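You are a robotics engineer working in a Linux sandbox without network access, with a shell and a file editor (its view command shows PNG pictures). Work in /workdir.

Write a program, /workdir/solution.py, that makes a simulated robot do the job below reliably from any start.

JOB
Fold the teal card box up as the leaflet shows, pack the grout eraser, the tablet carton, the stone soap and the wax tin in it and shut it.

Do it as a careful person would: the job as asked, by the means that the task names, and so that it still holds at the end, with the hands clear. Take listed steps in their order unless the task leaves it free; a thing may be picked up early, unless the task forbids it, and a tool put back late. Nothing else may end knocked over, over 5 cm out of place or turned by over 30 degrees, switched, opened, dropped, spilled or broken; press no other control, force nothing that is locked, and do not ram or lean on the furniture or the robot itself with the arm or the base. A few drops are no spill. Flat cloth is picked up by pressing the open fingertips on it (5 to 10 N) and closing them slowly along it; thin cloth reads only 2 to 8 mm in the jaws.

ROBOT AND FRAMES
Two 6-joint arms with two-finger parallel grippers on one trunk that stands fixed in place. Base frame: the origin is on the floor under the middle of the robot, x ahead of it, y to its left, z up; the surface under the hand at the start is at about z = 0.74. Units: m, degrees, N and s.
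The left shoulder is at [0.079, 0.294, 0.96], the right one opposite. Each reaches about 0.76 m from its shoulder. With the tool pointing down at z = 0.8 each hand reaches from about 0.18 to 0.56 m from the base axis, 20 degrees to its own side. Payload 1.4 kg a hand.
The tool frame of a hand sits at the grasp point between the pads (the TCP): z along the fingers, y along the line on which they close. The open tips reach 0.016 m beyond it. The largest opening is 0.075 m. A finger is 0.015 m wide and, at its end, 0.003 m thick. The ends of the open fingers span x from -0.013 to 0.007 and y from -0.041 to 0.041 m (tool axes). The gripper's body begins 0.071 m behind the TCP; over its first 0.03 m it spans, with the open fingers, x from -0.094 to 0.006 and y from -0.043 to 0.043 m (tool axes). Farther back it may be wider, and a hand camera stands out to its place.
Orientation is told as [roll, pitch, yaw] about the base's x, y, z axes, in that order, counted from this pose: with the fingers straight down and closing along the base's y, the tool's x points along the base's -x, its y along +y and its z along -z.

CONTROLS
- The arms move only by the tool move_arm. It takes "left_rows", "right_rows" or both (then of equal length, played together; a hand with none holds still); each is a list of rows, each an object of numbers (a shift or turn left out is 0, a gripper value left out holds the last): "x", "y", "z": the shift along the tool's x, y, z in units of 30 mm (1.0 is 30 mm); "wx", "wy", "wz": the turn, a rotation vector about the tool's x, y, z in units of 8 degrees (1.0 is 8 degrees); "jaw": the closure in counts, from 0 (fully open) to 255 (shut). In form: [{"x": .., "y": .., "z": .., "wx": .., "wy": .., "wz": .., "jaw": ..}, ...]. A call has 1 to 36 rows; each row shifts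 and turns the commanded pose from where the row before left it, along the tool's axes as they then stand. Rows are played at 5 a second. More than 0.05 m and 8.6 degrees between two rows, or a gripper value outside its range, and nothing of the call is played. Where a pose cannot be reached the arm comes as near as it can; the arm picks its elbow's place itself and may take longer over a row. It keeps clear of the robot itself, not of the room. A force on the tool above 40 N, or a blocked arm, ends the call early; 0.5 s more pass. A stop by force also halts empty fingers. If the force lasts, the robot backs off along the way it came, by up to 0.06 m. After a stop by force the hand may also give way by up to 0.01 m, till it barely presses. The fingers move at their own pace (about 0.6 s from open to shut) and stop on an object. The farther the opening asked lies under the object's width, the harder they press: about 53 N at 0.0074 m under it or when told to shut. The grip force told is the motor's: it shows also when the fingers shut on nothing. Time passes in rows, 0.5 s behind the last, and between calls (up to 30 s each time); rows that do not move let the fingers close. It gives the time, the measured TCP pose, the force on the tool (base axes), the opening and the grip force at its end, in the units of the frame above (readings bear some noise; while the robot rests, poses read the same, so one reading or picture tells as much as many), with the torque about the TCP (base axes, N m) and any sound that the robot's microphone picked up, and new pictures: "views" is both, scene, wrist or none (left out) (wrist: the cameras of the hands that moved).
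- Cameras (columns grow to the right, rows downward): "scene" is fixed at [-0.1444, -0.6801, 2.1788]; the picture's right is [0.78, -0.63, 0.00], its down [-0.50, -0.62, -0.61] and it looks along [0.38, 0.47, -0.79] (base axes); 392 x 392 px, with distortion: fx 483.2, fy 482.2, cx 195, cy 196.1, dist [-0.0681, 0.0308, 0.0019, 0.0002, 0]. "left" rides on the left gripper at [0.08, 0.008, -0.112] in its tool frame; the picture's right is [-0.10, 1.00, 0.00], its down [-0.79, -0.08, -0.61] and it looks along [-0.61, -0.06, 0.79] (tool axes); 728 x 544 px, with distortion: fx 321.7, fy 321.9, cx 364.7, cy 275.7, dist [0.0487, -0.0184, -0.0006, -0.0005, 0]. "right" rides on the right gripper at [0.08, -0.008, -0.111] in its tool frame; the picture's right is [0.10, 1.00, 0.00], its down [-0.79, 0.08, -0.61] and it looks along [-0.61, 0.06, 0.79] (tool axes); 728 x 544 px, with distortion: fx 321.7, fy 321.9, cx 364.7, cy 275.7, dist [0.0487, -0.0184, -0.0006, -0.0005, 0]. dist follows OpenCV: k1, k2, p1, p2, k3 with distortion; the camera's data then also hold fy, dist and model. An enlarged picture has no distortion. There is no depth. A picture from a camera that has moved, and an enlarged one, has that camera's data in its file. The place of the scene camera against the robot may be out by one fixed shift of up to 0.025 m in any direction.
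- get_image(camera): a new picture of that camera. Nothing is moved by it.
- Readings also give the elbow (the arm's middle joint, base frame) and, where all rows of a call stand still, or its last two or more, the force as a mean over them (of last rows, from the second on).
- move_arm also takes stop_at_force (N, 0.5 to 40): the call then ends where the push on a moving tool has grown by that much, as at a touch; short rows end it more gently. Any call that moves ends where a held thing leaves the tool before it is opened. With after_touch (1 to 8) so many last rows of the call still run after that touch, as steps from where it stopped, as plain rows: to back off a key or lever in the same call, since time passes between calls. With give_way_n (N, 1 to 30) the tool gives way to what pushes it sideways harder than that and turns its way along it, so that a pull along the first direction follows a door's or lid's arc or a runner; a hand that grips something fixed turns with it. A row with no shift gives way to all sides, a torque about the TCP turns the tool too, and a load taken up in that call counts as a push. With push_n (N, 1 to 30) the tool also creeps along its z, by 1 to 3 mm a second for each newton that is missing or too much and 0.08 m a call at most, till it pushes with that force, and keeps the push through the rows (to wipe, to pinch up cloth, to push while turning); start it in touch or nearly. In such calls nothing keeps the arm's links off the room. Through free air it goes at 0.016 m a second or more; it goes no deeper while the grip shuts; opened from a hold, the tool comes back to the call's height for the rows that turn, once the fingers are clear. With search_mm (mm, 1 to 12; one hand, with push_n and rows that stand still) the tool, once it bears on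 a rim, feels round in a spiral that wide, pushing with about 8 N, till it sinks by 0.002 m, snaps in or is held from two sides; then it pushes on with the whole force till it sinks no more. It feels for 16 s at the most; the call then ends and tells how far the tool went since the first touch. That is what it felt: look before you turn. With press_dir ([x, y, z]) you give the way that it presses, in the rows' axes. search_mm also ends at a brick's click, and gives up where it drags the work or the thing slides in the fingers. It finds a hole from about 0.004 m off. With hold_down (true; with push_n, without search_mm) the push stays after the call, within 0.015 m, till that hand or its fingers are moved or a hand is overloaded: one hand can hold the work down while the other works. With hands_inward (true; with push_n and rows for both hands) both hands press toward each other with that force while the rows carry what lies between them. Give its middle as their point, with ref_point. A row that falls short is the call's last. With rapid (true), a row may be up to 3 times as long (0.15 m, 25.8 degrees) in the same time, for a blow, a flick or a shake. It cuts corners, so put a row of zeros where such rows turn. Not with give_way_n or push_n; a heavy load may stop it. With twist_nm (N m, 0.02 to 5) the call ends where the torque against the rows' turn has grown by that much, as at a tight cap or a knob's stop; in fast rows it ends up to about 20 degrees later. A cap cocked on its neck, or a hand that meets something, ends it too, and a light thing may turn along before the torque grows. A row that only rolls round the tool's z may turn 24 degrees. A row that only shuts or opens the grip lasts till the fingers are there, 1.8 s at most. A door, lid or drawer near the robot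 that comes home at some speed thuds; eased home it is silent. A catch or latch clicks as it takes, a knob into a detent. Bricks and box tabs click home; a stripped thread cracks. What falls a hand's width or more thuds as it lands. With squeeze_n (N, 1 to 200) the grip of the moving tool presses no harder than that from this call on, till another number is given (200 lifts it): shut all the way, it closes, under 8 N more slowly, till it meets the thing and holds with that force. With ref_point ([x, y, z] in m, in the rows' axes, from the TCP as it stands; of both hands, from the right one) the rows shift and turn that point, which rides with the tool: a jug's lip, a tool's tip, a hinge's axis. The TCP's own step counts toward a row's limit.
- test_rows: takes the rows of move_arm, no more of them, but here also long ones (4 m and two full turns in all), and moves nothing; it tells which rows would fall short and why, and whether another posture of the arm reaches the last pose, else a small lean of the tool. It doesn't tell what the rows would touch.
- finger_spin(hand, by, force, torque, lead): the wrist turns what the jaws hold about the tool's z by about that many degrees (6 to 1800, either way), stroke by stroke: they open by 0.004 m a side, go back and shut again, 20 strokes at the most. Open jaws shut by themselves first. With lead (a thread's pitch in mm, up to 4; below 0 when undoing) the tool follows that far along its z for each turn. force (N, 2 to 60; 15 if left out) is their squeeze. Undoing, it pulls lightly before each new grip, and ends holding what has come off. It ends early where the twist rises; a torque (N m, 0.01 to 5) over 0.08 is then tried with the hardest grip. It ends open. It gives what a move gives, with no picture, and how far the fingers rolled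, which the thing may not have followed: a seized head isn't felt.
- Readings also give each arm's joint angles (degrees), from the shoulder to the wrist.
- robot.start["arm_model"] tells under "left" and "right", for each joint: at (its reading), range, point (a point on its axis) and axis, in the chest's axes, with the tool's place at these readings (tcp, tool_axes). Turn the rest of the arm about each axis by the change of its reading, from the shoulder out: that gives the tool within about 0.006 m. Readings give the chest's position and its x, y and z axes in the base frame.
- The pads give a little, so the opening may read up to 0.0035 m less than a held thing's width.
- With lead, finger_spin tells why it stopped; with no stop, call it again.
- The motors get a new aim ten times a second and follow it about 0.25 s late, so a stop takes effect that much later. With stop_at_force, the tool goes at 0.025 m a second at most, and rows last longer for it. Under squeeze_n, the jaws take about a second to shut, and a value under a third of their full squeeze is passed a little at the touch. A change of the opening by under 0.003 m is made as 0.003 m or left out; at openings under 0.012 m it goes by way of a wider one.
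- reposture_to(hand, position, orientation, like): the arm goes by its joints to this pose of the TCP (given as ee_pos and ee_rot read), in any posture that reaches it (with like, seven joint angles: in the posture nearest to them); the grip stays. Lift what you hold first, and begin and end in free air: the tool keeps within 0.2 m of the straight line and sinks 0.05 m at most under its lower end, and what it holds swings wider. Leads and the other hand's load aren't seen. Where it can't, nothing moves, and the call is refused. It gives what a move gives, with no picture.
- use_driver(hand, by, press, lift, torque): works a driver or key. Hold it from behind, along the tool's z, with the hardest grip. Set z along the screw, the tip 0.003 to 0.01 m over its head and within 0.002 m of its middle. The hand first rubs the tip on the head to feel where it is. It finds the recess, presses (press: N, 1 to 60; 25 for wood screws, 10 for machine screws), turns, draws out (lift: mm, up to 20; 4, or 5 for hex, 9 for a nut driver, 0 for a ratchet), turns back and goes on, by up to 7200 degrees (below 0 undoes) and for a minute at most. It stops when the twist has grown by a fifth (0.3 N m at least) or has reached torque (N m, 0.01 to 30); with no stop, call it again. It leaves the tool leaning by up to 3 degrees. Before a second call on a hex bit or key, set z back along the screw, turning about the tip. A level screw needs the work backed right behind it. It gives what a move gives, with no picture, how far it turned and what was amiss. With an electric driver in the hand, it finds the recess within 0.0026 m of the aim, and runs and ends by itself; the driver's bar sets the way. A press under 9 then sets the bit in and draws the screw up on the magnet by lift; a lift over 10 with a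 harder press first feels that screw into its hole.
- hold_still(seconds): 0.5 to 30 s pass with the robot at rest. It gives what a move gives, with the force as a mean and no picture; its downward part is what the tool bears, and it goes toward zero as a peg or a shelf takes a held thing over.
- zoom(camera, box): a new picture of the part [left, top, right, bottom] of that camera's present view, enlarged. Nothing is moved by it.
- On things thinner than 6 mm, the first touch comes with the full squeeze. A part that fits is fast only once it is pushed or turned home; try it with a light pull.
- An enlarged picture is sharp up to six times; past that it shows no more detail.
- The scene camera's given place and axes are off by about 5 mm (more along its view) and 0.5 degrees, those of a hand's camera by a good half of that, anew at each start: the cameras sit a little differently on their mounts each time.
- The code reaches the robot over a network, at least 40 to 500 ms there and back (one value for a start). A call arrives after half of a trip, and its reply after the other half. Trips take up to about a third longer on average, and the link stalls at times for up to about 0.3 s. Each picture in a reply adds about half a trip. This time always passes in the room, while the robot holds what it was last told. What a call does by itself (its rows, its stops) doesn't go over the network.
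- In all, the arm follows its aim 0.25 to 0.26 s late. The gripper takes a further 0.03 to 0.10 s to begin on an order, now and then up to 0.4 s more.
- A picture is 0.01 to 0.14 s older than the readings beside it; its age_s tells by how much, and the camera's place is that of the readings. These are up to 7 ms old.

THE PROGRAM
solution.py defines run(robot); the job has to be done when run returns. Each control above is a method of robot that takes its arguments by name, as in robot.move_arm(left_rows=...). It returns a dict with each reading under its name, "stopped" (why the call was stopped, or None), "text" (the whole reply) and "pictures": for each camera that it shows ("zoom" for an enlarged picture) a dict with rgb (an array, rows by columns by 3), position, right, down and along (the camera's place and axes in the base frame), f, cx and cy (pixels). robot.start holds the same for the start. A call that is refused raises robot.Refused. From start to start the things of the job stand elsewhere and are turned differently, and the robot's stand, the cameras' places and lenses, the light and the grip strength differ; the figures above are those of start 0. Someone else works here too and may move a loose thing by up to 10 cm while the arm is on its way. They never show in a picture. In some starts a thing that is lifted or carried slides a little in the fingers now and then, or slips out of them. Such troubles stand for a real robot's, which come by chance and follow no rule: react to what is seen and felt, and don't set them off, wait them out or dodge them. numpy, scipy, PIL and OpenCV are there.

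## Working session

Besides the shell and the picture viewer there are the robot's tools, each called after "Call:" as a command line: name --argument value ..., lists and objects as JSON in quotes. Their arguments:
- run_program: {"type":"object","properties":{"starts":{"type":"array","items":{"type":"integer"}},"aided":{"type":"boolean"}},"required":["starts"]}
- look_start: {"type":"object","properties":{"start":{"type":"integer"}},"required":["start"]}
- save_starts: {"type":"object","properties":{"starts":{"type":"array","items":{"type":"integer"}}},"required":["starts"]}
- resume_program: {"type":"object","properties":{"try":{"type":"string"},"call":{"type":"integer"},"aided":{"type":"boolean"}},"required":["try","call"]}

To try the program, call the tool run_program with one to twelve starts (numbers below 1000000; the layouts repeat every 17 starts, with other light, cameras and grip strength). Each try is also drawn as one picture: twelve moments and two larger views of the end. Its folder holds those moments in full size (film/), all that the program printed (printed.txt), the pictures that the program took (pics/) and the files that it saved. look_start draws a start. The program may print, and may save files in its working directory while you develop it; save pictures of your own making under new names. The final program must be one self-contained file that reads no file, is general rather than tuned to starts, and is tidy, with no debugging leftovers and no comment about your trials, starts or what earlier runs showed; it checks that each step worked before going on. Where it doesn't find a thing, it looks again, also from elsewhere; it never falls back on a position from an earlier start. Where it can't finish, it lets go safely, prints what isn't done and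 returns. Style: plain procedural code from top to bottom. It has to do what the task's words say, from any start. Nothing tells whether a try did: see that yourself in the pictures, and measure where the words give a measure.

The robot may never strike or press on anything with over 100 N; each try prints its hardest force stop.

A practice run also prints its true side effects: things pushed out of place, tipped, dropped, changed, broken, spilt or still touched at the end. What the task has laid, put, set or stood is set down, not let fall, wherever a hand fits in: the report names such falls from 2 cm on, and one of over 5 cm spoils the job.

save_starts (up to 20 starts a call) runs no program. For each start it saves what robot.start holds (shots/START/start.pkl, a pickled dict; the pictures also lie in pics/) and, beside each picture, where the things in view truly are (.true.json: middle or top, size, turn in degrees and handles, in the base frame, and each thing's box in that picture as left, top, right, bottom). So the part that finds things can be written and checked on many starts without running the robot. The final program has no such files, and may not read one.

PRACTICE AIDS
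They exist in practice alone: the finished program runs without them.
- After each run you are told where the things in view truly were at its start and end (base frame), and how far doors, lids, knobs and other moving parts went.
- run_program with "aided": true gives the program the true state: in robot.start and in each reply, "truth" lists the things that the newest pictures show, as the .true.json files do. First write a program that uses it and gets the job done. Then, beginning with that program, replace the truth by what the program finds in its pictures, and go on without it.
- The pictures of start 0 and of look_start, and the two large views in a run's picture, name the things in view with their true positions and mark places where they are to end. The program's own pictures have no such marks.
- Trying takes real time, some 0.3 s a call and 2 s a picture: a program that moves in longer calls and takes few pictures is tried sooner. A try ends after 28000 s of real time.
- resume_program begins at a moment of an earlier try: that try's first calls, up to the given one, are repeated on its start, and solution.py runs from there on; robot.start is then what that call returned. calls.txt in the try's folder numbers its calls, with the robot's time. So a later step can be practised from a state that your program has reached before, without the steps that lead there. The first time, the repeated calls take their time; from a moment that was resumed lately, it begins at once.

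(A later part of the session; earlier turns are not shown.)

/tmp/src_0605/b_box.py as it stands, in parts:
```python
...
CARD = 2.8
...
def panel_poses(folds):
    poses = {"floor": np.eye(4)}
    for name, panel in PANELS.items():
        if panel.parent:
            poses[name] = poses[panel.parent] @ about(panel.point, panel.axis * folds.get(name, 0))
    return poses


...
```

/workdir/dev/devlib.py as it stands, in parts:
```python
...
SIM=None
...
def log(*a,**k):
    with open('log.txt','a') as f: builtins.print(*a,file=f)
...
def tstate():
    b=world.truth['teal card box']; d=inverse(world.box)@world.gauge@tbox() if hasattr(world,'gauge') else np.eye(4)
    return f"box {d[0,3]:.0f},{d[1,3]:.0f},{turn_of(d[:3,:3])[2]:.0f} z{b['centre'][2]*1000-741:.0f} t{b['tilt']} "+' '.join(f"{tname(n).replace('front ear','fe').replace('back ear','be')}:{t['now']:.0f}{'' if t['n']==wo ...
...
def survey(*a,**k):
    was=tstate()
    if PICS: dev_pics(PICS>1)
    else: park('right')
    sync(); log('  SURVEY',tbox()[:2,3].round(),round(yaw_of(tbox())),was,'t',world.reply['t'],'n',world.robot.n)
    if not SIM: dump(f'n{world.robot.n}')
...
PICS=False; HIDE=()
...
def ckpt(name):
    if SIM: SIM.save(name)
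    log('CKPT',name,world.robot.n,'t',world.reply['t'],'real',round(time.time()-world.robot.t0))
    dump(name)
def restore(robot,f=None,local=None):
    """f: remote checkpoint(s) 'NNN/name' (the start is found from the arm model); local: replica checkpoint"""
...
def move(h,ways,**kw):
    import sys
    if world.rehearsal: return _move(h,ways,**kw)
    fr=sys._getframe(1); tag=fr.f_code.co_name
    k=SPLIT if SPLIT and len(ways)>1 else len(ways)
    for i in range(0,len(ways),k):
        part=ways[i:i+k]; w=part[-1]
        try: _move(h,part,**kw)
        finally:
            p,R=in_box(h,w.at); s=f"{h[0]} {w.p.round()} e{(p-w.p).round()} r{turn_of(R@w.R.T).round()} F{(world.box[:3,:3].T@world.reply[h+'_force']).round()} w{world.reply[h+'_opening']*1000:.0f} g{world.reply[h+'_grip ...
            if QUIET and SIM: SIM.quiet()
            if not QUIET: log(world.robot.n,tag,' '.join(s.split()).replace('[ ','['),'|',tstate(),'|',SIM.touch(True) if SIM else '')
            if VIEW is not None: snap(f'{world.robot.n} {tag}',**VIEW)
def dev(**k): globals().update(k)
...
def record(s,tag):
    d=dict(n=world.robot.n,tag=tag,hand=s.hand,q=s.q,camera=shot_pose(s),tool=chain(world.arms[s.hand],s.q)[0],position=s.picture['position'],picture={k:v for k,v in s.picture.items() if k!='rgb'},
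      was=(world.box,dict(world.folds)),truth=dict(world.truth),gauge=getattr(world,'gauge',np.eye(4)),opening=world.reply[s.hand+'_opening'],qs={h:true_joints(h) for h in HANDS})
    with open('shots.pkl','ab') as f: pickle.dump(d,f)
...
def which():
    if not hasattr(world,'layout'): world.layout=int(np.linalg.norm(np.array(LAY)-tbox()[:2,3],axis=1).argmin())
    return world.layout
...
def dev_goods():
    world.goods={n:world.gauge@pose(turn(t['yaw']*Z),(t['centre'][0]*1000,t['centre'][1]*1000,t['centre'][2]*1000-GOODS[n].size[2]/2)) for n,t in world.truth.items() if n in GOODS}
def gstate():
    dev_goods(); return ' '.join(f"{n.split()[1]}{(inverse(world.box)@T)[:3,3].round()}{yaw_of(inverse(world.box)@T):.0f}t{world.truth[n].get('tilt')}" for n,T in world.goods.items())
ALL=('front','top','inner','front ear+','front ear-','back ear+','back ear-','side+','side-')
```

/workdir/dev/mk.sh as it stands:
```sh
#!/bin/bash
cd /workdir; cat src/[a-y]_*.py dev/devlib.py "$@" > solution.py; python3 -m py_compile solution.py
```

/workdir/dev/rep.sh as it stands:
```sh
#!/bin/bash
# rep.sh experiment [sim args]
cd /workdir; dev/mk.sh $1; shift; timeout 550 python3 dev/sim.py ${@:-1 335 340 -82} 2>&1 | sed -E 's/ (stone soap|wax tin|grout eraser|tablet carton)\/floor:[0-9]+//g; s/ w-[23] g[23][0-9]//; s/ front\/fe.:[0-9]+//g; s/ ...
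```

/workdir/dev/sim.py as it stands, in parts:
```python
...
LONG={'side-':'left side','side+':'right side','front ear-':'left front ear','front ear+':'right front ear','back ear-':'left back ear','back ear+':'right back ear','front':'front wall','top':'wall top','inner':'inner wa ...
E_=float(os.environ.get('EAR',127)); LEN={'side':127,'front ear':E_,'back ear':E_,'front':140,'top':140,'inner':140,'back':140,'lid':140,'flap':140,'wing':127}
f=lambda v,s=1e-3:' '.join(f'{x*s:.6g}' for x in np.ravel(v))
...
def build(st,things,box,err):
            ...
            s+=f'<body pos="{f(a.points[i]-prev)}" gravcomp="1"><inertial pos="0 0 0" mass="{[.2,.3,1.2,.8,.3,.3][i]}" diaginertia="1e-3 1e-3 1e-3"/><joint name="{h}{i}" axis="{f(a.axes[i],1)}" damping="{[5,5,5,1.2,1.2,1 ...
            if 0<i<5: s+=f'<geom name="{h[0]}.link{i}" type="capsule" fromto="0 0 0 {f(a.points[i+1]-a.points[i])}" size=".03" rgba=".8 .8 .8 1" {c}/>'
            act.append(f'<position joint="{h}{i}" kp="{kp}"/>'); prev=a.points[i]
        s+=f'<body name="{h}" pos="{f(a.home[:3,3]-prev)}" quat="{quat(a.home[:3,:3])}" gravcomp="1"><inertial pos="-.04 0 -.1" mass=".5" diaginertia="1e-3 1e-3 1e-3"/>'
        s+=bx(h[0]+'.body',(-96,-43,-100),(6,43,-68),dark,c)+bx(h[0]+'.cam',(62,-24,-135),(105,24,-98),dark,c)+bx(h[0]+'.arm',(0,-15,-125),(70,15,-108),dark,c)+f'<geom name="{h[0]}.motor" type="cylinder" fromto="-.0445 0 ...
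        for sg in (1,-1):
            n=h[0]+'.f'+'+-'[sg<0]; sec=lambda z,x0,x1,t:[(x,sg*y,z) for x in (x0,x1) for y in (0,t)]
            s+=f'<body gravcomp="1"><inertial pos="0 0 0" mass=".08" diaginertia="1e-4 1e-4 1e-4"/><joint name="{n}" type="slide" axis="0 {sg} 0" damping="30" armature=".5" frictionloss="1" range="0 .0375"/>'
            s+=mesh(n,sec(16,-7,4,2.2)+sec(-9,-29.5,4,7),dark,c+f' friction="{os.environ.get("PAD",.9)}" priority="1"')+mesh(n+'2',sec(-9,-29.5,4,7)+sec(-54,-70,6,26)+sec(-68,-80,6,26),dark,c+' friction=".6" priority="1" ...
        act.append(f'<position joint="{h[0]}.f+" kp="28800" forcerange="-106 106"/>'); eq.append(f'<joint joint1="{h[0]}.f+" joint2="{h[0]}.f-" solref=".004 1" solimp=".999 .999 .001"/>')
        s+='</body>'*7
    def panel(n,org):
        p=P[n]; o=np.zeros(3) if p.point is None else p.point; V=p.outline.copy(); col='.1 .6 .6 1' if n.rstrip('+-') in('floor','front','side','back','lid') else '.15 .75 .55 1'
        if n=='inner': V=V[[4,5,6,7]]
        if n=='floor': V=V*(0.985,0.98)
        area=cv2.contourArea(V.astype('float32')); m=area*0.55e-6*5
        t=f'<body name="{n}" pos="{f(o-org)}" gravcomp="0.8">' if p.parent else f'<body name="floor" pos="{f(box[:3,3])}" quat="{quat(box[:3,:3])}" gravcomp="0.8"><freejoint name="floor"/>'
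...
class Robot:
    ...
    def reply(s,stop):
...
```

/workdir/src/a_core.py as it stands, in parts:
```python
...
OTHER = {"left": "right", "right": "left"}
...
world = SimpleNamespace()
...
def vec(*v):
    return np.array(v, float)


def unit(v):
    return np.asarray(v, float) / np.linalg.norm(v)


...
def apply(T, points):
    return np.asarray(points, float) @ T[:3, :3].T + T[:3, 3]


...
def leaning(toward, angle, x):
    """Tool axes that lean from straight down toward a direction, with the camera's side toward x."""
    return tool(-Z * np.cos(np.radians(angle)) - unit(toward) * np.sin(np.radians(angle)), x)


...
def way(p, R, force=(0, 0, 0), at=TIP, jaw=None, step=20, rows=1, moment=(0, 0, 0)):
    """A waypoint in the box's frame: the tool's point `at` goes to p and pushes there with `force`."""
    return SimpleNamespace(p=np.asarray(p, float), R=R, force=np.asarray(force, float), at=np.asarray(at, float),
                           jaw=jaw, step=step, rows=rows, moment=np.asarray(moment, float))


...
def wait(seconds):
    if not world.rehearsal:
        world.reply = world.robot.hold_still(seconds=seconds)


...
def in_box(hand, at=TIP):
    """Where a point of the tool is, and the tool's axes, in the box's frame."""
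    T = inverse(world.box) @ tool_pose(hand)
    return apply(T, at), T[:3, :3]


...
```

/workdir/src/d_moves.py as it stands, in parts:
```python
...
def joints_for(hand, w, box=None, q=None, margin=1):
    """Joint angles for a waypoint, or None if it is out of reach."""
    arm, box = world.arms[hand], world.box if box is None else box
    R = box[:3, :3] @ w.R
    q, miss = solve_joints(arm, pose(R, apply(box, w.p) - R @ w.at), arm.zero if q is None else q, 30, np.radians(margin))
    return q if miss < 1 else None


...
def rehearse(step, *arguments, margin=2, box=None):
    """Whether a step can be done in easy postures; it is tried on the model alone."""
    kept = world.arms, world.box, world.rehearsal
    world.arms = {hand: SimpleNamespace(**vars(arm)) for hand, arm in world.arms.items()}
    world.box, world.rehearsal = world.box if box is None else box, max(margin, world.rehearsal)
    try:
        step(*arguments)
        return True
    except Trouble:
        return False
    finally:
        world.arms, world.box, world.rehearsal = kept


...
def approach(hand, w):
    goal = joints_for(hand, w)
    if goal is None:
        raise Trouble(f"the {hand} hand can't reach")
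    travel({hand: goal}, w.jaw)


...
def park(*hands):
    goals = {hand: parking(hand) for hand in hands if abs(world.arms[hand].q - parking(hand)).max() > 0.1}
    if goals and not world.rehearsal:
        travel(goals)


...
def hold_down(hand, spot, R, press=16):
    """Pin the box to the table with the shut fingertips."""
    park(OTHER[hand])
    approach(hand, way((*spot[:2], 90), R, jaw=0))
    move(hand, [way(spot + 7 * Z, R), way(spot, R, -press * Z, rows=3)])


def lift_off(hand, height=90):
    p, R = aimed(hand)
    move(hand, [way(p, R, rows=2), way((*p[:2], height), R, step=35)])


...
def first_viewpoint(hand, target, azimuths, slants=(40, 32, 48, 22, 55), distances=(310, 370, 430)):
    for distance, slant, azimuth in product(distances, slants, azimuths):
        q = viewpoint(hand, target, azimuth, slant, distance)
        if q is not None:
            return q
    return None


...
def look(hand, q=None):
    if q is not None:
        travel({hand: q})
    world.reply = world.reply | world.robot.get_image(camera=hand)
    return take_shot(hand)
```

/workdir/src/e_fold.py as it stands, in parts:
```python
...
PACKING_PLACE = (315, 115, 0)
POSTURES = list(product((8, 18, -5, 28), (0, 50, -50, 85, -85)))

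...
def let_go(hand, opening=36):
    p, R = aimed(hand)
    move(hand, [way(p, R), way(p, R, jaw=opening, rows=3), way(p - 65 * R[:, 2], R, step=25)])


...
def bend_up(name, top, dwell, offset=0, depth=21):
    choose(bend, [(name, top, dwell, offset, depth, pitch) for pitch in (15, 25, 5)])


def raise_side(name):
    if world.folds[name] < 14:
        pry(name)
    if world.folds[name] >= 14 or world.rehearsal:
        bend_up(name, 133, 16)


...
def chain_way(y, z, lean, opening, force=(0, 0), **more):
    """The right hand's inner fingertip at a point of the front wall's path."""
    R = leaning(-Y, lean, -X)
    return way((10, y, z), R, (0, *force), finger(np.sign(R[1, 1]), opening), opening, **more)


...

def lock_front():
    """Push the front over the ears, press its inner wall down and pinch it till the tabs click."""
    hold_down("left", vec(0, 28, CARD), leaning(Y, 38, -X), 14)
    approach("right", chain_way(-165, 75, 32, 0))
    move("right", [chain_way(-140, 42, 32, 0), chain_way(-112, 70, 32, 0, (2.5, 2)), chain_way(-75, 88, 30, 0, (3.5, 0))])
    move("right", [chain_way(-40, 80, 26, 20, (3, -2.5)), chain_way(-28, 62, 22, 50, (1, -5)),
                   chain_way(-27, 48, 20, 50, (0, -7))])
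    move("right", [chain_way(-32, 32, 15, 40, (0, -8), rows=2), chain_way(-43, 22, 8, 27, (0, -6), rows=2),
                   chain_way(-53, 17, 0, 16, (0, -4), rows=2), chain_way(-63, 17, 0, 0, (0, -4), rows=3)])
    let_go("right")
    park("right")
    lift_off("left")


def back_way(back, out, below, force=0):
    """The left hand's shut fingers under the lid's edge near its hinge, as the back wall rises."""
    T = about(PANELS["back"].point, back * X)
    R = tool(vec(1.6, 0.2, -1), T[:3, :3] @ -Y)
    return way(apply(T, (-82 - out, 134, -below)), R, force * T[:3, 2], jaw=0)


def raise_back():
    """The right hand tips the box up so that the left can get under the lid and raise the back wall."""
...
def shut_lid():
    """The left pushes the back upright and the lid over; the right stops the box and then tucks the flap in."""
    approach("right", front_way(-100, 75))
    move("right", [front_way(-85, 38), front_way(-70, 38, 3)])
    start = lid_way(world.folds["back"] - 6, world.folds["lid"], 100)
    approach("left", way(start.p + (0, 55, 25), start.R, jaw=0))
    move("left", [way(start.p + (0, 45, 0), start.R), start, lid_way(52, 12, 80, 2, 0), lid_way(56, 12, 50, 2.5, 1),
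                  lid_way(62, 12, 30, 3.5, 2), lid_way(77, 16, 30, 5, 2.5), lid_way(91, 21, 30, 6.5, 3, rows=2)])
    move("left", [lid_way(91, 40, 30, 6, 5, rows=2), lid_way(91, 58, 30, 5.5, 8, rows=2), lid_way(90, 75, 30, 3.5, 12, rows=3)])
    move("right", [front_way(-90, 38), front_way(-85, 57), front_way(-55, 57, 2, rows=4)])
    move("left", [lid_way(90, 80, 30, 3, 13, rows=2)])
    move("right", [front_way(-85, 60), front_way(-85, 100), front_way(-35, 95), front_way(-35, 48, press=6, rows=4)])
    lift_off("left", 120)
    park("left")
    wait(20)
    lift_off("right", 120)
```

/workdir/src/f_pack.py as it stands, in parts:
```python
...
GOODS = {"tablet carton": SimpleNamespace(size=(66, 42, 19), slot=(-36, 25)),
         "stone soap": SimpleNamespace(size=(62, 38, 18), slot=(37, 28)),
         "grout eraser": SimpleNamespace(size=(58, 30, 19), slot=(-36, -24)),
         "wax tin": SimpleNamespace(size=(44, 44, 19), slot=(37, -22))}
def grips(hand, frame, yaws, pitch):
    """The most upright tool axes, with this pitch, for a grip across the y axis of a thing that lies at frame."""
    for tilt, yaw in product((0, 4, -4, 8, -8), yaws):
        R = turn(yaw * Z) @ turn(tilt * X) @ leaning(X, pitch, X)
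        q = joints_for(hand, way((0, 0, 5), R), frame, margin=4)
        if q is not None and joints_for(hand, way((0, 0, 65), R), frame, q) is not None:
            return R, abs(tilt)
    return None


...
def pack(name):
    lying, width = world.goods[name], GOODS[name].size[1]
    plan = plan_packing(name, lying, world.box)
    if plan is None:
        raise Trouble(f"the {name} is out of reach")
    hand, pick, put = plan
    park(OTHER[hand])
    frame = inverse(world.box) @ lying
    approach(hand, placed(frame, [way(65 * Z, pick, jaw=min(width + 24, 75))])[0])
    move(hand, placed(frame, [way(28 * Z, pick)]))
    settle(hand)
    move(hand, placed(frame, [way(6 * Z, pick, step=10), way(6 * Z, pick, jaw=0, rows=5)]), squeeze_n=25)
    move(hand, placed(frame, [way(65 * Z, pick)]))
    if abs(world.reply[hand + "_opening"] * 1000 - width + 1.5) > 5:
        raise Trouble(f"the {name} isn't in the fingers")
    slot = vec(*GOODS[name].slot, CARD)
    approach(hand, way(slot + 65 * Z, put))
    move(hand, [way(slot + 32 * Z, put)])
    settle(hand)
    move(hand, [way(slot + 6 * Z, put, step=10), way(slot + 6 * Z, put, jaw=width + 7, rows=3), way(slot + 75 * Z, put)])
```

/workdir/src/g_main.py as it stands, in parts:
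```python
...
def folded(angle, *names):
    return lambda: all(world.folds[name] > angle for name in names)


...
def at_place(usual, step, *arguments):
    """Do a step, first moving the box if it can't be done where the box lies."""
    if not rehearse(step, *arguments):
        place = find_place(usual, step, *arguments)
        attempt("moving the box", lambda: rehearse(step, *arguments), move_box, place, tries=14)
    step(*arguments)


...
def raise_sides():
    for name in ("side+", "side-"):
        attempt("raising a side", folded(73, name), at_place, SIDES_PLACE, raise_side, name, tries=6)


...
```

```bash
cd /workdir; sed -i "s/'front':140,'top':140,'inner':140/'front':float(os.environ.get('FRONT',100)),'top':float(os.environ.get('TOP',320)),'inner':float(os.environ.get('TOP',320))/" dev/sim.py; cat > dev/n5.py <<'EOF'
def run(robot):
    restore(robot); dev(PICS=0,QUIET=0,SPLIT=1,VIEW=dict(eye=(1,-.1,.25),at=(0,-55,45),span=220))
    lock_front()
EOF
W=210 dev/rep.sh dev/n5.py 1 370 140 -9 side+=80 side-=80 fe+=85 fe-=85 front=38 | sed 's/r\[[-0-9 ]*\] //'
```

```text
3 hold_down l [0 28 10] e[-2 -1 -1] F[1 0 2] | box 0,-0,0 front:37 fe-:85 side-:80 fe+:85 side+:80 | 
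4 hold_down l [0 28 3] e[-1 1 1] F[1 1 18] w-2 g40 | box -0,-0,0 front:37 fe-:85 side-:80 fe+:85 side+:80 | l.f-/floor:15
6 lock_front r [10 -140 42] e[-1 0 -1] F[-2 -3 3] | box 0,-0,0 front:37 fe-:85 side-:80 fe+:85 side+:80 | l.f-/floor:15
7 lock_front r [10 -112 70] e[2 10 10] F[0 -1 -3] | box -0,-0,0 front:65 inner:3 fe-:85 side-:80 fe+:85 side+:80 top:4 | l.f-/floor:16 r.f+/inner:2 r.f-/inner:3
8 lock_front r [10 -75 88] e[2 4 0] F[-1 -6 2] | box -0,-0,-0 front:83 inner:5 fe-:88 side-:80 fe+:88 side+:80 top:6 | l.f-/floor:16 r.f-/inner:3
9 lock_front r [10 -40 80] e[2 -3 3] F[-1 -8 7] w20 g1 | box -0,-0,-0 front:91 inner:17 fe-:93 side-:80 fe+:93 side+:80 top:20 | l.f-/floor:16 r.f-/inner:2 r.f+/inner:7
10 lock_front r [10 -28 62] e[2 -3 9] F[-1 -7 11] w50 g0 | box 0,0,0 front:91 inner:25 fe-:96 side-:80 fe+:96 side+:80 top:35 | l.f-/floor:20 r.f+/inner:9
11 lock_front r [10 -27 48] e[2 1 11] F[-1 -5 13] w50 g1 | box 0,0,0 front:91 inner:35 fe-:97 side-:81 fe+:97 side+:81 top:43 | l.f-/floor:17 r.f+/inner:11
12 lock_front r [10 -32 32] e[2 4 23] F[-2 -6 18] w40 g4 | box 0,0,0 front:91 inner:36 fe-:97 side-:82 fe+:97 side+:82 top:48 | l.f-/floor:18 r.f+/inner:13 r.f-/front:18
13 lock_front r [10 -43 22] e[2 3 26] F[-2 -5 16] w28 g11 | box 0,0,0 front:91 inner:48 fe-:96 side-:83 fe+:96 side+:83 top:52 | l.f-/floor:18 r.f+/inner:32 r.f-/front:21
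14 lock_front r [10 -53 17] e[2 4 27] F[-1 -4 14] w20 g31 | box 0,0,0 front:91 inner:63 fe-:95 side-:85 fe+:95 side+:85 top:56 | l.f-/floor:29 r.f+/inner:37 r.f-/front:40
15 lock_front r [10 -63 17] e[2 5 27] F[1 0 10] w18 g53 | box 0,0,0 front:91 inner:69 fe-:94 side-:85 fe+:94 side+:85 top:55 | l.f-/floor:20 r.f+/inner:44 r.f-/front:59
16 let_go r [10 -63 17] e[2 5 27] F[1 0 6] w17 g53 | box 0,0,0 front:91 inner:70 fe-:94 side-:85 fe+:94 side+:85 top:56 | l.f-/floor:20 r.f+/inner:47 r.f-/front:54
17 let_go r [10 -63 17] e[3 0 35] F[0 -3 9] w36 g2 | box 0,0,0 front:91 inner:46 fe-:93 side-:85 fe+:93 side+:85 top:44 | l.f-/floor:21 r.f+/inner:48 r.f-/front:54
18 let_go r [10 -63 82] e[5 0 9] F[0 -1 1] w36 g0 | box 0,0,0 front:51 inner:36 fe-:85 side-:80 fe+:85 side+:80 top:30 | l.f-/floor:17 r.f+/inner:9
20 lift_off l [0 28 3] e[0 1 1] F[0 2 3] | box 0,0,0 front:51 inner:36 fe-:85 side-:80 fe+:85 side+:80 top:30 | l.f-/floor:21
21 lift_off l [0 28 90] e[2 -1 3] F[-1 0 -2] | box 0,0,0 front:51 inner:36 fe-:85 side-:80 fe+:85 side+:80 top:30 | l.f-/floor:2
 sim 30 s real 5 s
```

```bash
cd /workdir; python3 - <<'EOF'
def sub(f,a,b,c=1):
    s=open(f).read(); assert s.count(a)>=1,(f,a); open(f,'w').write(s.replace(a,b) if c==0 else s.replace(a,b,c))
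def cut(f,a,b,new):
    s=open(f).read(); i=s.index(a); j=s.index(b,i) if b else len(s); open(f,'w').write(s[:i]+new+s[j:])
E='src/e_fold.py'; G='src/g_main.py'; D='src/d_moves.py'; F='src/f_pack.py'
sub(D,"def lift_off",'''def insist(hand, w, within=4, limit=24):
    """Push ever harder along a waypoint's force till the tool gets there; gives the force that it took."""
    direction, force = unit(w.force), np.linalg.norm(w.force)
    for _ in range(4):
        move(hand, [way(w.p, w.R, force * direction, w.at, w.jaw, rows=2)])
        short = (w.p - in_box(hand, w.at)[0]) @ direction
        if world.rehearsal or short < within or force >= limit:
            break
        force = min(force + 0.55 * short, limit)
    return force


def lift_off''')
cut(E,"def lock_front","def back_way",'''def rolling_way(fold, force, lean, opening):
    """The right hand's inner fingertip on the inner wall, as both top creases are folded this far."""
    T = panel_poses({"front": 90, "top": fold, "inner": fold})["inner"]
    return chain_way(*apply(T, (0, -153, 0))[1:], lean, opening, force * T[1:3, 2])


def lock_front():
    """Push the front over the ears, press its inner wall down and pinch it till the tabs click."""
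    hold_down("left", vec(0, 28, CARD), leaning(Y, 38, -X), 14)
    front, top, inner = (world.folds[name] for name in ("front", "top", "inner"))
    under = [apply(panel_poses({"front": a, "top": top, "inner": inner})["inner"], (0, -150, -gap))[1:]
             for a, gap in ((front, 22), ((front + 85) / 2, 0), (85, 0))]
    approach("right", chain_way(min(under[0][0], -135) - 25, 85, 32, 0))
    move("right", [chain_way(*under[0], 32, 0), chain_way(*under[1], 32, 0, (1.5, 1)), chain_way(*under[2], 30, 0, (2.5, 0))]
         + [rolling_way(fold, 2 + fold / 8, 28, fold) for fold in (12, 24, 36) if fold > (top + inner) / 2])
    force = insist("right", rolling_way(48, 8, 22, 50))
    force = insist("right", rolling_way(66, force * 1.3, 18, 44))
    move("right", [chain_way(-41, 20, 10, 29, (-0.2 * force, -0.5 * force), rows=2),
                   chain_way(-53, 17, 0, 16, (0, -6), rows=2), chain_way(-63, 17, 0, 0, (0, -5), rows=3)])
    let_go("right")
    park("right")
    lift_off("left")


''')
sub(E,"bend_up(name, 133, 16)","bend_up(name, SIDE_TOP, 17)")
sub(E,"POSTURES =","SHUTTING_PLACE = (335, 135, 3)\nSIDE_TOP = 147\nPOSTURES =")
sub(G,'folded(73, name), at_place, SIDES','folded(82, name), at_place, SIDES')
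sub(D,"kept = world.arms, world.box, world.rehearsal","kept = world.arms, world.box, world.obstacles, world.rehearsal")
sub(D,"world.arms, world.box, world.rehearsal = kept","world.arms, world.box, world.obstacles, world.rehearsal = kept")
sub(F,"    park(OTHER[hand])\n","    if world.rehearsal:\n        world.obstacles = world.obstacles[:0]\n    park(OTHER[hand])\n")
sub(F,'    if abs(world.reply[hand + "_opening"]','    if not world.rehearsal and abs(world.reply[hand + "_opening"]')
sub(F,"        if q is not None and joints_for(hand, way((0, 0, 65), R), frame, q) is not None:","        if q is not None and joints_for(hand, way((0, 0, 65), R), frame, q, 4) is not None:")
EOF
for t in 140 320; do TOP=$t W=210 dev/rep.sh dev/n5.py 1 370 140 -9 side+=87 side-=87 fe+=85 fe-=85 front=38 | sed 's/r\[[-0-9 ]*\] //; s/ l.f.\/floor:[0-9]*//; s/box -\?0,-\?0,-\?0//' | sed -n '3,20p'; done;  sed -i 's/(-120,-110,-100,-90,-80,-70)),.fe/(-100,-90,-80)),\x27fe/' dev/feas.py; timeout 100 python3 dev/feas.py sides | grep -vE '^ *[0-9]+ [. ]*$'
```

```text
6 lock_front r [10 -147 33] e[-1 0 -2] F[-2 -3 3] |  front:37 fe-:85 side-:87 fe+:85 side+:87 |
7 lock_front r [10 -108 74] e[1 4 3] F[0 -1 -3] |  front:60 inner:6 fe-:86 side-:87 fe+:86 side+:87 top:7 | r.f+/inner:1 r.f-/inner:2
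8 lock_front r [10 -75 84] e[1 3 1] F[-2 -5 3] |  front:77 inner:11 fe-:88 side-:86 fe+:88 side+:86 top:13 | r.f-/inner:3
9 lock_front r [10 -52 85] e[1 2 -1] F[-1 -5 3] w12 g1 |  front:90 inner:14 fe-:90 side-:86 fe+:90 side+:86 top:17 | r.f-/inner:2 r.f+/inner:3
10 lock_front r [10 -39 77] e[1 3 -1] F[-2 -6 6] w24 g0 |  front:90 inner:22 fe-:90 side-:87 fe+:90 side+:87 top:30 | r.f+/inner:4
11 lock_front r [10 -30 64] e[1 1 6] F[-2 -6 12] w36 g1 |  front:91 inner:18 fe-:90 side-:87 fe+:90 side+:87 top:44 | r.f+/inner:4 r.f-/inner:8
12 insist r [10 -27 49] e[1 -5 -12] F[-1 -1 8] w50 g2 |  front:78 inner:59 fe-:89 side-:88 fe+:89 side+:88 top:63 | r.f+/inner:7 r.f-/inner:8
13 insist r [10 -34 27] e[1 -1 4] F[-1 3 12] w45 g4 |  front:80 inner:73 fe-:89 side-:89 fe+:89 side+:89 top:57 | r.f+/inner:12
14 lock_front r [10 -41 20] e[1 0 5] F[-1 -1 9] w31 g11 | box 0,-1,0 front:84 inner:87 fe-:89 side-:89 fe+:89 side+:89 top:55 | r.f+/inner:24 r.f-/front:25
15 lock_front r [10 -53 17] e[1 0 2] F[0 -2 9] w17 g6 | box 0,-1,-0 front:90 inner:85 fe-:90 side-:89 fe+:90 side+:89 top:81 | r.f+/inner:17 r.f-/front:12
   TEXT click
16 lock_front r [10 -63 17] e[2 -2 1] F[1 2 3] w9 g53 | box 0,-1,-0 front:90 inner:90 fe-:90 side-:90 fe+:90 side+:90 top:90 | r.f+/inner:33 r.f-/front:33
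17 let_go r [10 -63 17] e[2 -2 1] F[1 1 -2] w9 g53 | box 0,-1,-0 front:90 inner:90 fe-:90 side-:89 fe+:90 side+:89 top:90 | r.f+/inner:32 r.f-/front:34
18 let_go r [10 -63 17] e[2 -1 1] F[1 2 -2] w36 g0 | box 0,-1,-0 front:90 inner:90 fe-:90 side-:89 fe+:90 side+:89 top:90 | r.f+/inner:32 r.f-/front:34
19 let_go r [10 -63 82] e[2 0 3] F[0 -1 -1] w36 g0 | box 0,-1,-0 front:90 inner:90 fe-:90 side-:89 fe+:90 side+:89 top:90 |
21 lift_off l [0 28 3] e[0 0 1] F[1 1 3] | box 0,-1,-0 front:90 inner:90 fe-:90 side-:89 fe+:90 side+:89 top:90 |
22 lift_off l [0 28 90] e[2 -1 3] F[-1 0 -2] | box 0,-1,-0 front:90 inner:90 fe-:90 side-:89 fe+:90 side+:89 top:90 |
 sim 30 s real 5 s
6 lock_front r [10 -147 33] e[-1 0 -2] F[-2 -3 3] |  front:37 fe-:85 side-:87 fe+:85 side+:87 |
7 lock_front r [10 -108 74] e[0 3 2] F[0 -1 -4] |  front:62 inner:3 fe-:86 side-:87 fe+:86 side+:87 top:3 | r.f+/inner:1 r.f-/inner:3
8 lock_front r [10 -75 84] e[1 2 1] F[-2 -5 3] |  front:82 inner:5 fe-:89 side-:86 fe+:89 side+:86 top:6 | r.f-/inner:3
9 lock_front r [10 -52 85] e[1 -1 -1] F[-1 -7 4] w12 g1 |  front:91 inner:11 fe-:90 side-:86 fe+:90 side+:86 top:13 | r.f-/inner:2 r.f+/inner:5
10 lock_front r [10 -39 77] e[1 -4 2] F[-2 -9 8] w24 g1 |  front:91 inner:19 fe-:90 side-:88 fe+:90 side+:88 top:22 | r.f+/inner:8
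11 lock_front r [10 -30 64] e[1 -2 4] F[-2 -7 11] w36 g0 |  front:91 inner:23 fe-:90 side-:88 fe+:90 side+:88 top:40 | r.f+/inner:10
12 insist r [10 -27 49] e[1 0 7] F[-1 -3 13] w50 g2 |  front:91 inner:27 fe-:90 side-:88 fe+:90 side+:88 top:56 | r.f+/inner:11
13 insist r [10 -27 49] e[1 0 0] F[-1 -1 14] w50 g3 |  front:91 inner:35 fe-:90 side-:88 fe+:90 side+:88 top:58 | r.f+/inner:11
14 insist r [10 -34 27] e[1 -6 -1] F[-1 7 15] w45 g6 |  front:86 inner:67 fe-:89 side-:88 fe+:89 side+:88 top:73 | r.f+/inner:15
15 lock_front r [10 -41 20] e[1 1 2] F[-1 1 11] w30 g9 | box 0,-1,0 front:90 inner:68 fe-:90 side-:88 fe+:90 side+:88 top:74 | r.f+/inner:16 r.f-/front:9
16 lock_front r [10 -53 17] e[1 0 0] F[-1 -2 8] w18 g15 | box 0,-2,-0 front:90 inner:82 fe-:90 side-:89 fe+:90 side+:89 top:82 | r.f+/inner:25 r.f-/front:35
   TEXT click
17 lock_front r [10 -63 17] e[1 -2 0] F[1 1 3] w9 g53 | box 0,-2,-0 front:90 inner:90 fe-:90 side-:89 fe+:90 side+:89 top:90 | r.f+/inner:32 r.f-/front:36
18 let_go r [10 -63 17] e[1 -2 0] F[1 1 -2] w9 g53 | box 0,-2,-0 front:90 inner:90 fe-:90 side-:89 fe+:90 side+:89 top:90 | r.f+/inner:32 r.f-/front:31
19 let_go r [10 -63 17] e[1 -2 0] F[1 1 -2] w36 g0 | box 0,-2,-0 front:90 inner:90 fe-:90 side-:89 fe+:90 side+:89 top:90 | r.f+/inner:32 r.f-/front:31
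20 let_go r [10 -63 82] e[2 0 3] F[0 -1 -1] w36 g0 | box 0,-2,-0 front:90 inner:90 fe-:90 side-:89 fe+:90 side+:89 top:90 |
22 lift_off l [0 28 3] e[0 0 1] F[1 2 3] | box 0,-2,-0 front:90 inner:90 fe-:90 side-:89 fe+:90 side+:89 top:90 |
23 lift_off l [0 28 90] e[2 -2 4] F[-1 0 -2] | box 0,-2,-0 front:90 inner:90 fe-:90 side-:89 fe+:90 side+:89 top:90 |
sides x [290, 310, 330, 350, 370, 390, 410, 430, 450] yaw (-100, -90, -80)
 380 ......... ...#####o ....#####
 340 ...##oo.. .o####### ...######
 300 ...###### .######## ...######
 260 ...###### .o####### ...##oo..
 220 ....##### ...#####o .........
 180 ....o#### ......... .........
40 s
```

```bash
cd /workdir; cat > dev/m1.py <<'EOF'
def pack_all():
    park('left')
    dev_goods(); c=np.mean([T[:3,3] for T in world.goods.values()],0)
    for n in GOODS:
        q=first_viewpoint('right',c,(-120,-140,-100,180,-80),(25,35,45),(290,340))
        if q is not None and not SIM: park('left'); record(look('right',q),'tray')
        dev_goods(); at_place(PACKING_PLACE,pack,n); log(gstate())
    survey()
_settle=settle
def settle(h,*a,**k):
    import sys
    _settle(h,*a,**k)
    if sys._getframe(1).f_code.co_name=='pack' and not SIM and not world.rehearsal: record(look(h),'hover')
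def shut():
    dev(SPLIT=3); at_place(SHUTTING_PLACE,shut_lid); survey(); wait(5); log(tstate())
def run(robot):
    restore(robot); dev(PICS=1,QUIET=bool(SIM),HIDE=ALL)
    if not SIM and which()%2: dev(PICS=2)
    if which() in (2,7,10): dev(SIDE_TOP=151)
    for f in (raise_sides,close_front,close_back,shape_lid,pack_all,shut):
        try: f()
        except Trouble as t: log('FAILED',t); return
        ckpt(f.__name__)
EOF
sed -i 's/^def shut_lid():\(.*\)/def shut_lid():\1/; s/^    approach("right", front_way(-100, 75))/    park("left")\n    approach("right", front_way(-100, 75))/' src/e_fold.py
python3 - <<'EOF'
s=open('/workdir/dev/sim.py').read()
s=s.replace("""c+f' friction="{os.environ.get("PAD",.9)}" priority="1"')""","""c+f' friction="{os.environ.get("PAD",.9)}" priority="1" solref="{os.environ.get("SR",.004)} 1" solimp="{os.environ.get("SI",".98 .998 .0005")}"')""")
open('/workdir/dev/sim.py','w').write(s)
EOF
sed -i 's/os.environ.get(.TOP.,320)/os.environ.get("TOP",200)/g' dev/sim.py
dev/mk.sh dev/m1.py; (OUT=/tmp/sim timeout 280 python3 dev/sim.py 0 > /tmp/a.txt 2>&1 & SR=.01 SI=".9 .97 .001" OUT=/tmp/sim2 timeout 280 python3 dev/sim.py 13 > /tmp/b.txt 2>&1; wait); cut -c1-150 /tmp/a.txt /tmp/b.txt
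```

```text
  SURVEY [412. 213.] -113 box -4,-1,-1 z-0 t0 side+:16 t 14.9 n 8
  SURVEY [420. 210.] -113 box -0,9,-0 z-0 t0 side+:82 t 46.7 n 13
  SURVEY [417. 207.] -112 box 4,-2,1 z-0 t0 side-:16 side+:82 t 58.6 n 20
  SURVEY [430. 210.] -111 box -8,11,1 z-0 t0 side-:82 side+:82 t 90.4 n 25
CKPT raise_sides 25 t 90.4 real 13
  SURVEY [398. 280.] 10 box -2,1,-0 z-0 t0 side-:82 side+:82 t 102.1 n 30
   NEAR {} 32
   NEAR {} 34
  SURVEY [395. 288.] 6 box -2,9,-3 z-0 t0 fe-:52 side-:83 fe+:83 side+:82 t 166.6 n 45
   NEAR {} 32
  SURVEY [369. 328.] 38 box -22,42,32 z-0 t0 fe-:61 side-:83 fe+:83 side+:82 t 204.4 n 56
FAILED the front ears
 sim 204 s real 28 s
  SURVEY [459. 368.] 57 box 242,198,3 z-0 t0  t 13.5 n 4
  SURVEY [356. 274.] 19 box -134,37,-39 z-0 t0  t 24.0 n 7
  SURVEY [479. 311.] 22 box 128,-5,3 z-0 t0  t 31.7 n 10
  SURVEY [342. 296.] -16 box -132,39,-38 z-0 t0  t 41.8 n 13
  SURVEY [453. 260.] -12 box 117,-5,4 z-0 t0  t 49.5 n 16
  SURVEY [333. 326.] -50 box -132,39,-38 z-0 t0  t 59.4 n 19
  SURVEY [409. 237.] -47 box 118,1,3 z-0 t0  t 67.1 n 22
  SURVEY [344. 356.] -84 box -132,35,-38 z-0 t0  t 77.8 n 25
  SURVEY [343. 361.] -84 box -4,-1,-0 z-0 t0 side+:18 t 89.9 n 32
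  SURVEY [350. 360.] -85 box 2,6,-0 z-0 t0 side+:83 t 121.5 n 37
  SURVEY [351. 353.] -84 box 7,1,1 z-0 t0 side-:18 side+:83 t 133.6 n 44
  SURVEY [356. 354.] -84 box -1,5,0 z-0 t0 side-:83 side+:83 t 165.6 n 49
CKPT raise_sides 49 t 165.6 real 23
  SURVEY [399. 250.] -10 box -1,-0,-0 z-0 t0 side-:83 side+:83 t 176.5 n 54
   NEAR {} 32
   NEAR {} 32
  SURVEY [397. 254.] -10 box -2,3,-0 z-0 t0 fe-:64 side-:83 fe+:82 side+:83 t 242.0 n 69
  SURVEY [382. 265.] -5 box -18,9,6 z-0 t0 fe-:84 side-:83 fe+:82 side+:83 t 279.8 n 80
  SURVEY [381. 268.] -5 box -1,2,-0 z-0 t0 front:41 fe-:84 side-:83 fe+:82 side+:83 t 305.0 n 93
  SURVEY [365. 140.] -9 box -0,-0,-0 z-0 t0 front:41 fe-:84 side-:83 fe+:82 side+:83 t 315.5 n 98
   TEXT click
  SURVEY [364. 137.] -9 box 0,-2,0 z-0 t0  t 337.8 n 109
CKPT close_front 109 t 337.8 real 46
   NEAR {} 27
   NEAR {} 30
  SURVEY [383.  92.] 18 box 25,-42,27 z-0 t0 be+:77 t 402.3 n 124
  SURVEY [364. 142.] -9 box -1,1,0 z-0 t0 be+:77 t 412.2 n 129
   NEAR {} 38
   NEAR {} 39
  SURVEY [335. 116.] -28 box -25,-30,-20 z-0 t0 be-:78 be+:77 t 452.4 n 140
  SURVEY [351. 151.] -82 box -0,1,0 z-0 t0 be-:78 be+:77 t 463.1 n 145
   NEAR {} 36
  SURVEY [351. 145.] -82 box 5,-0,-0 z-0 t0 be-:78 be+:77 t 492.3 n 158
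   NEAR {} 35
  SURVEY [351. 140.] -83 box 5,-1,-0 z-0 t0 be-:78 be+:77 t 521.5 n 171
FAILED raising the back wall
 sim 522 s real 68 s
```

```bash
cd /workdir; sed -i 's/folded(82, name), at_place, SIDES/folded(80, name), at_place, SIDES/' src/g_main.py; cat > dev/n6.py <<'EOF'
def run(robot):
    restore(robot); dev(PICS=0,QUIET=0,SPLIT=1,HIDE=ALL,VIEW=dict(eye=(-1,-.3,.25),at=(0,100,45),span=400))
    raise_back()
EOF
W=230 dev/rep.sh dev/n6.py 1 351 151 -82 side+=90 side-=90 fe+=90 fe-=90 front=90 top=90 inner=90 be+=80 be-=80 | sed 's/r\[[-0-9 ]*\] //; s/ be[-+]:[0-9][0-9] / /g; s/ r.f.\/side+:[0-9]*//g'
```

```text
3 take r [86 0 15] e[1 -1 -2] F[-1 0 2] w36 g0 | box 0,-0,0 be+:80 | 
4 take r [86 0 15] e[1 0 -2] F[-1 0 2] w3 g53 | box 1,0,0 be+:80 |
5 carry r [86 -6 31] e[-1 -3 -1] F[-2 2 -3] w3 g53 | box -1,-5,0 z16 t14 back:-3 lid:-2 |
7 raise_back l [-127 134 23] e[1 -2 -2] F[-1 -3 2] | box -1,-5,0 z16 t14 back:-3 lid:-2 |
8 raise_back l [-86 135 21] e[-2 2 -1] F[0 3 -4] | box 4,-2,-1 z16 t14 be+:80 | l.f-/wing-:4
9 carry r [86 0 15] e[5 -3 -2] F[3 -2 17] w3 g53 | box 5,-0,-1 back:13 wing-:15 lid:13 | l.f-/wing-:6 back/be+:16
10 raise_back l [-84 132 28] e[-12 -2 -6] F[-5 -1 -4] | box 5,0,-2 back:17 wing-:25 lid:14 | l.f-/wing-:5 back/be+:17
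11 raise_back l [-84 114 52] e[-8 -5 -9] F[-2 5 -6] | box 5,-0,-1 back:27 wing-:54 lid:21 | l.f-/wing-:5 back/be+:31 back/be-:8 l.f+/wing-:3
12 raise_back l [-84 90 65] e[-9 -4 -3] F[-4 6 -2] | box 5,-0,-1 z3 t2 back:52 wing-:50 lid:17 | l.f-/wing-:6 back/be+:13 back/be-:10 l.f+/wing-:3
13 raise_back l [-84 69 69] e[-9 -7 -6] F[-3 7 -2] | box 5,-3,0 z2 t1 back:69 wing-:54 lid:19 | l.f-/wing-:6 back/be+:1 back/be-:1 r.body/lid:1
15 raise_back l [-84 104 60] e[-11 2 -7] F[-4 -3 2] | box 6,-3,0 z2 t1 back:42 wing-:48 lid:8 | l.f-/wing-:6 r.body/lid:1 back/be+:3 back/be-:1
16 raise_back l [-86 128 38] e[-9 -1 -6] F[-3 -3 3] | box 6,-3,0 z1 t1 back:28 wing-:37 | l.f-/wing-:4 back/be+:2 back/be-:2
17 raise_back l [-132 122 43] e[-3 -1 -1] F[-1 -3 3] | box 6,-3,0 back:32 wing-:30 lid:4 | l.f-/wing-:2 back/be+:5 back/be-:5
19 let_go r [86 0 15] e[6 -3 -3] F[2 -1 2] w3 g53 | box 6,-3,0 back:32 wing-:30 lid:4 | back/be+:3 back/be-:2
20 let_go r [86 0 15] e[4 -3 -3] F[2 -2 2] w36 g0 | box 6,-3,0 back:32 wing-:30 lid:4 | back/be+:2 back/be-:2
21 let_go r [86 -9 80] e[-2 0 3] F[1 0 -2] w36 g0 | box 6,-3,0 back:32 wing-:30 lid:4 | back/be+:1 back/be-:1
 sim 33 s real 4 s
```

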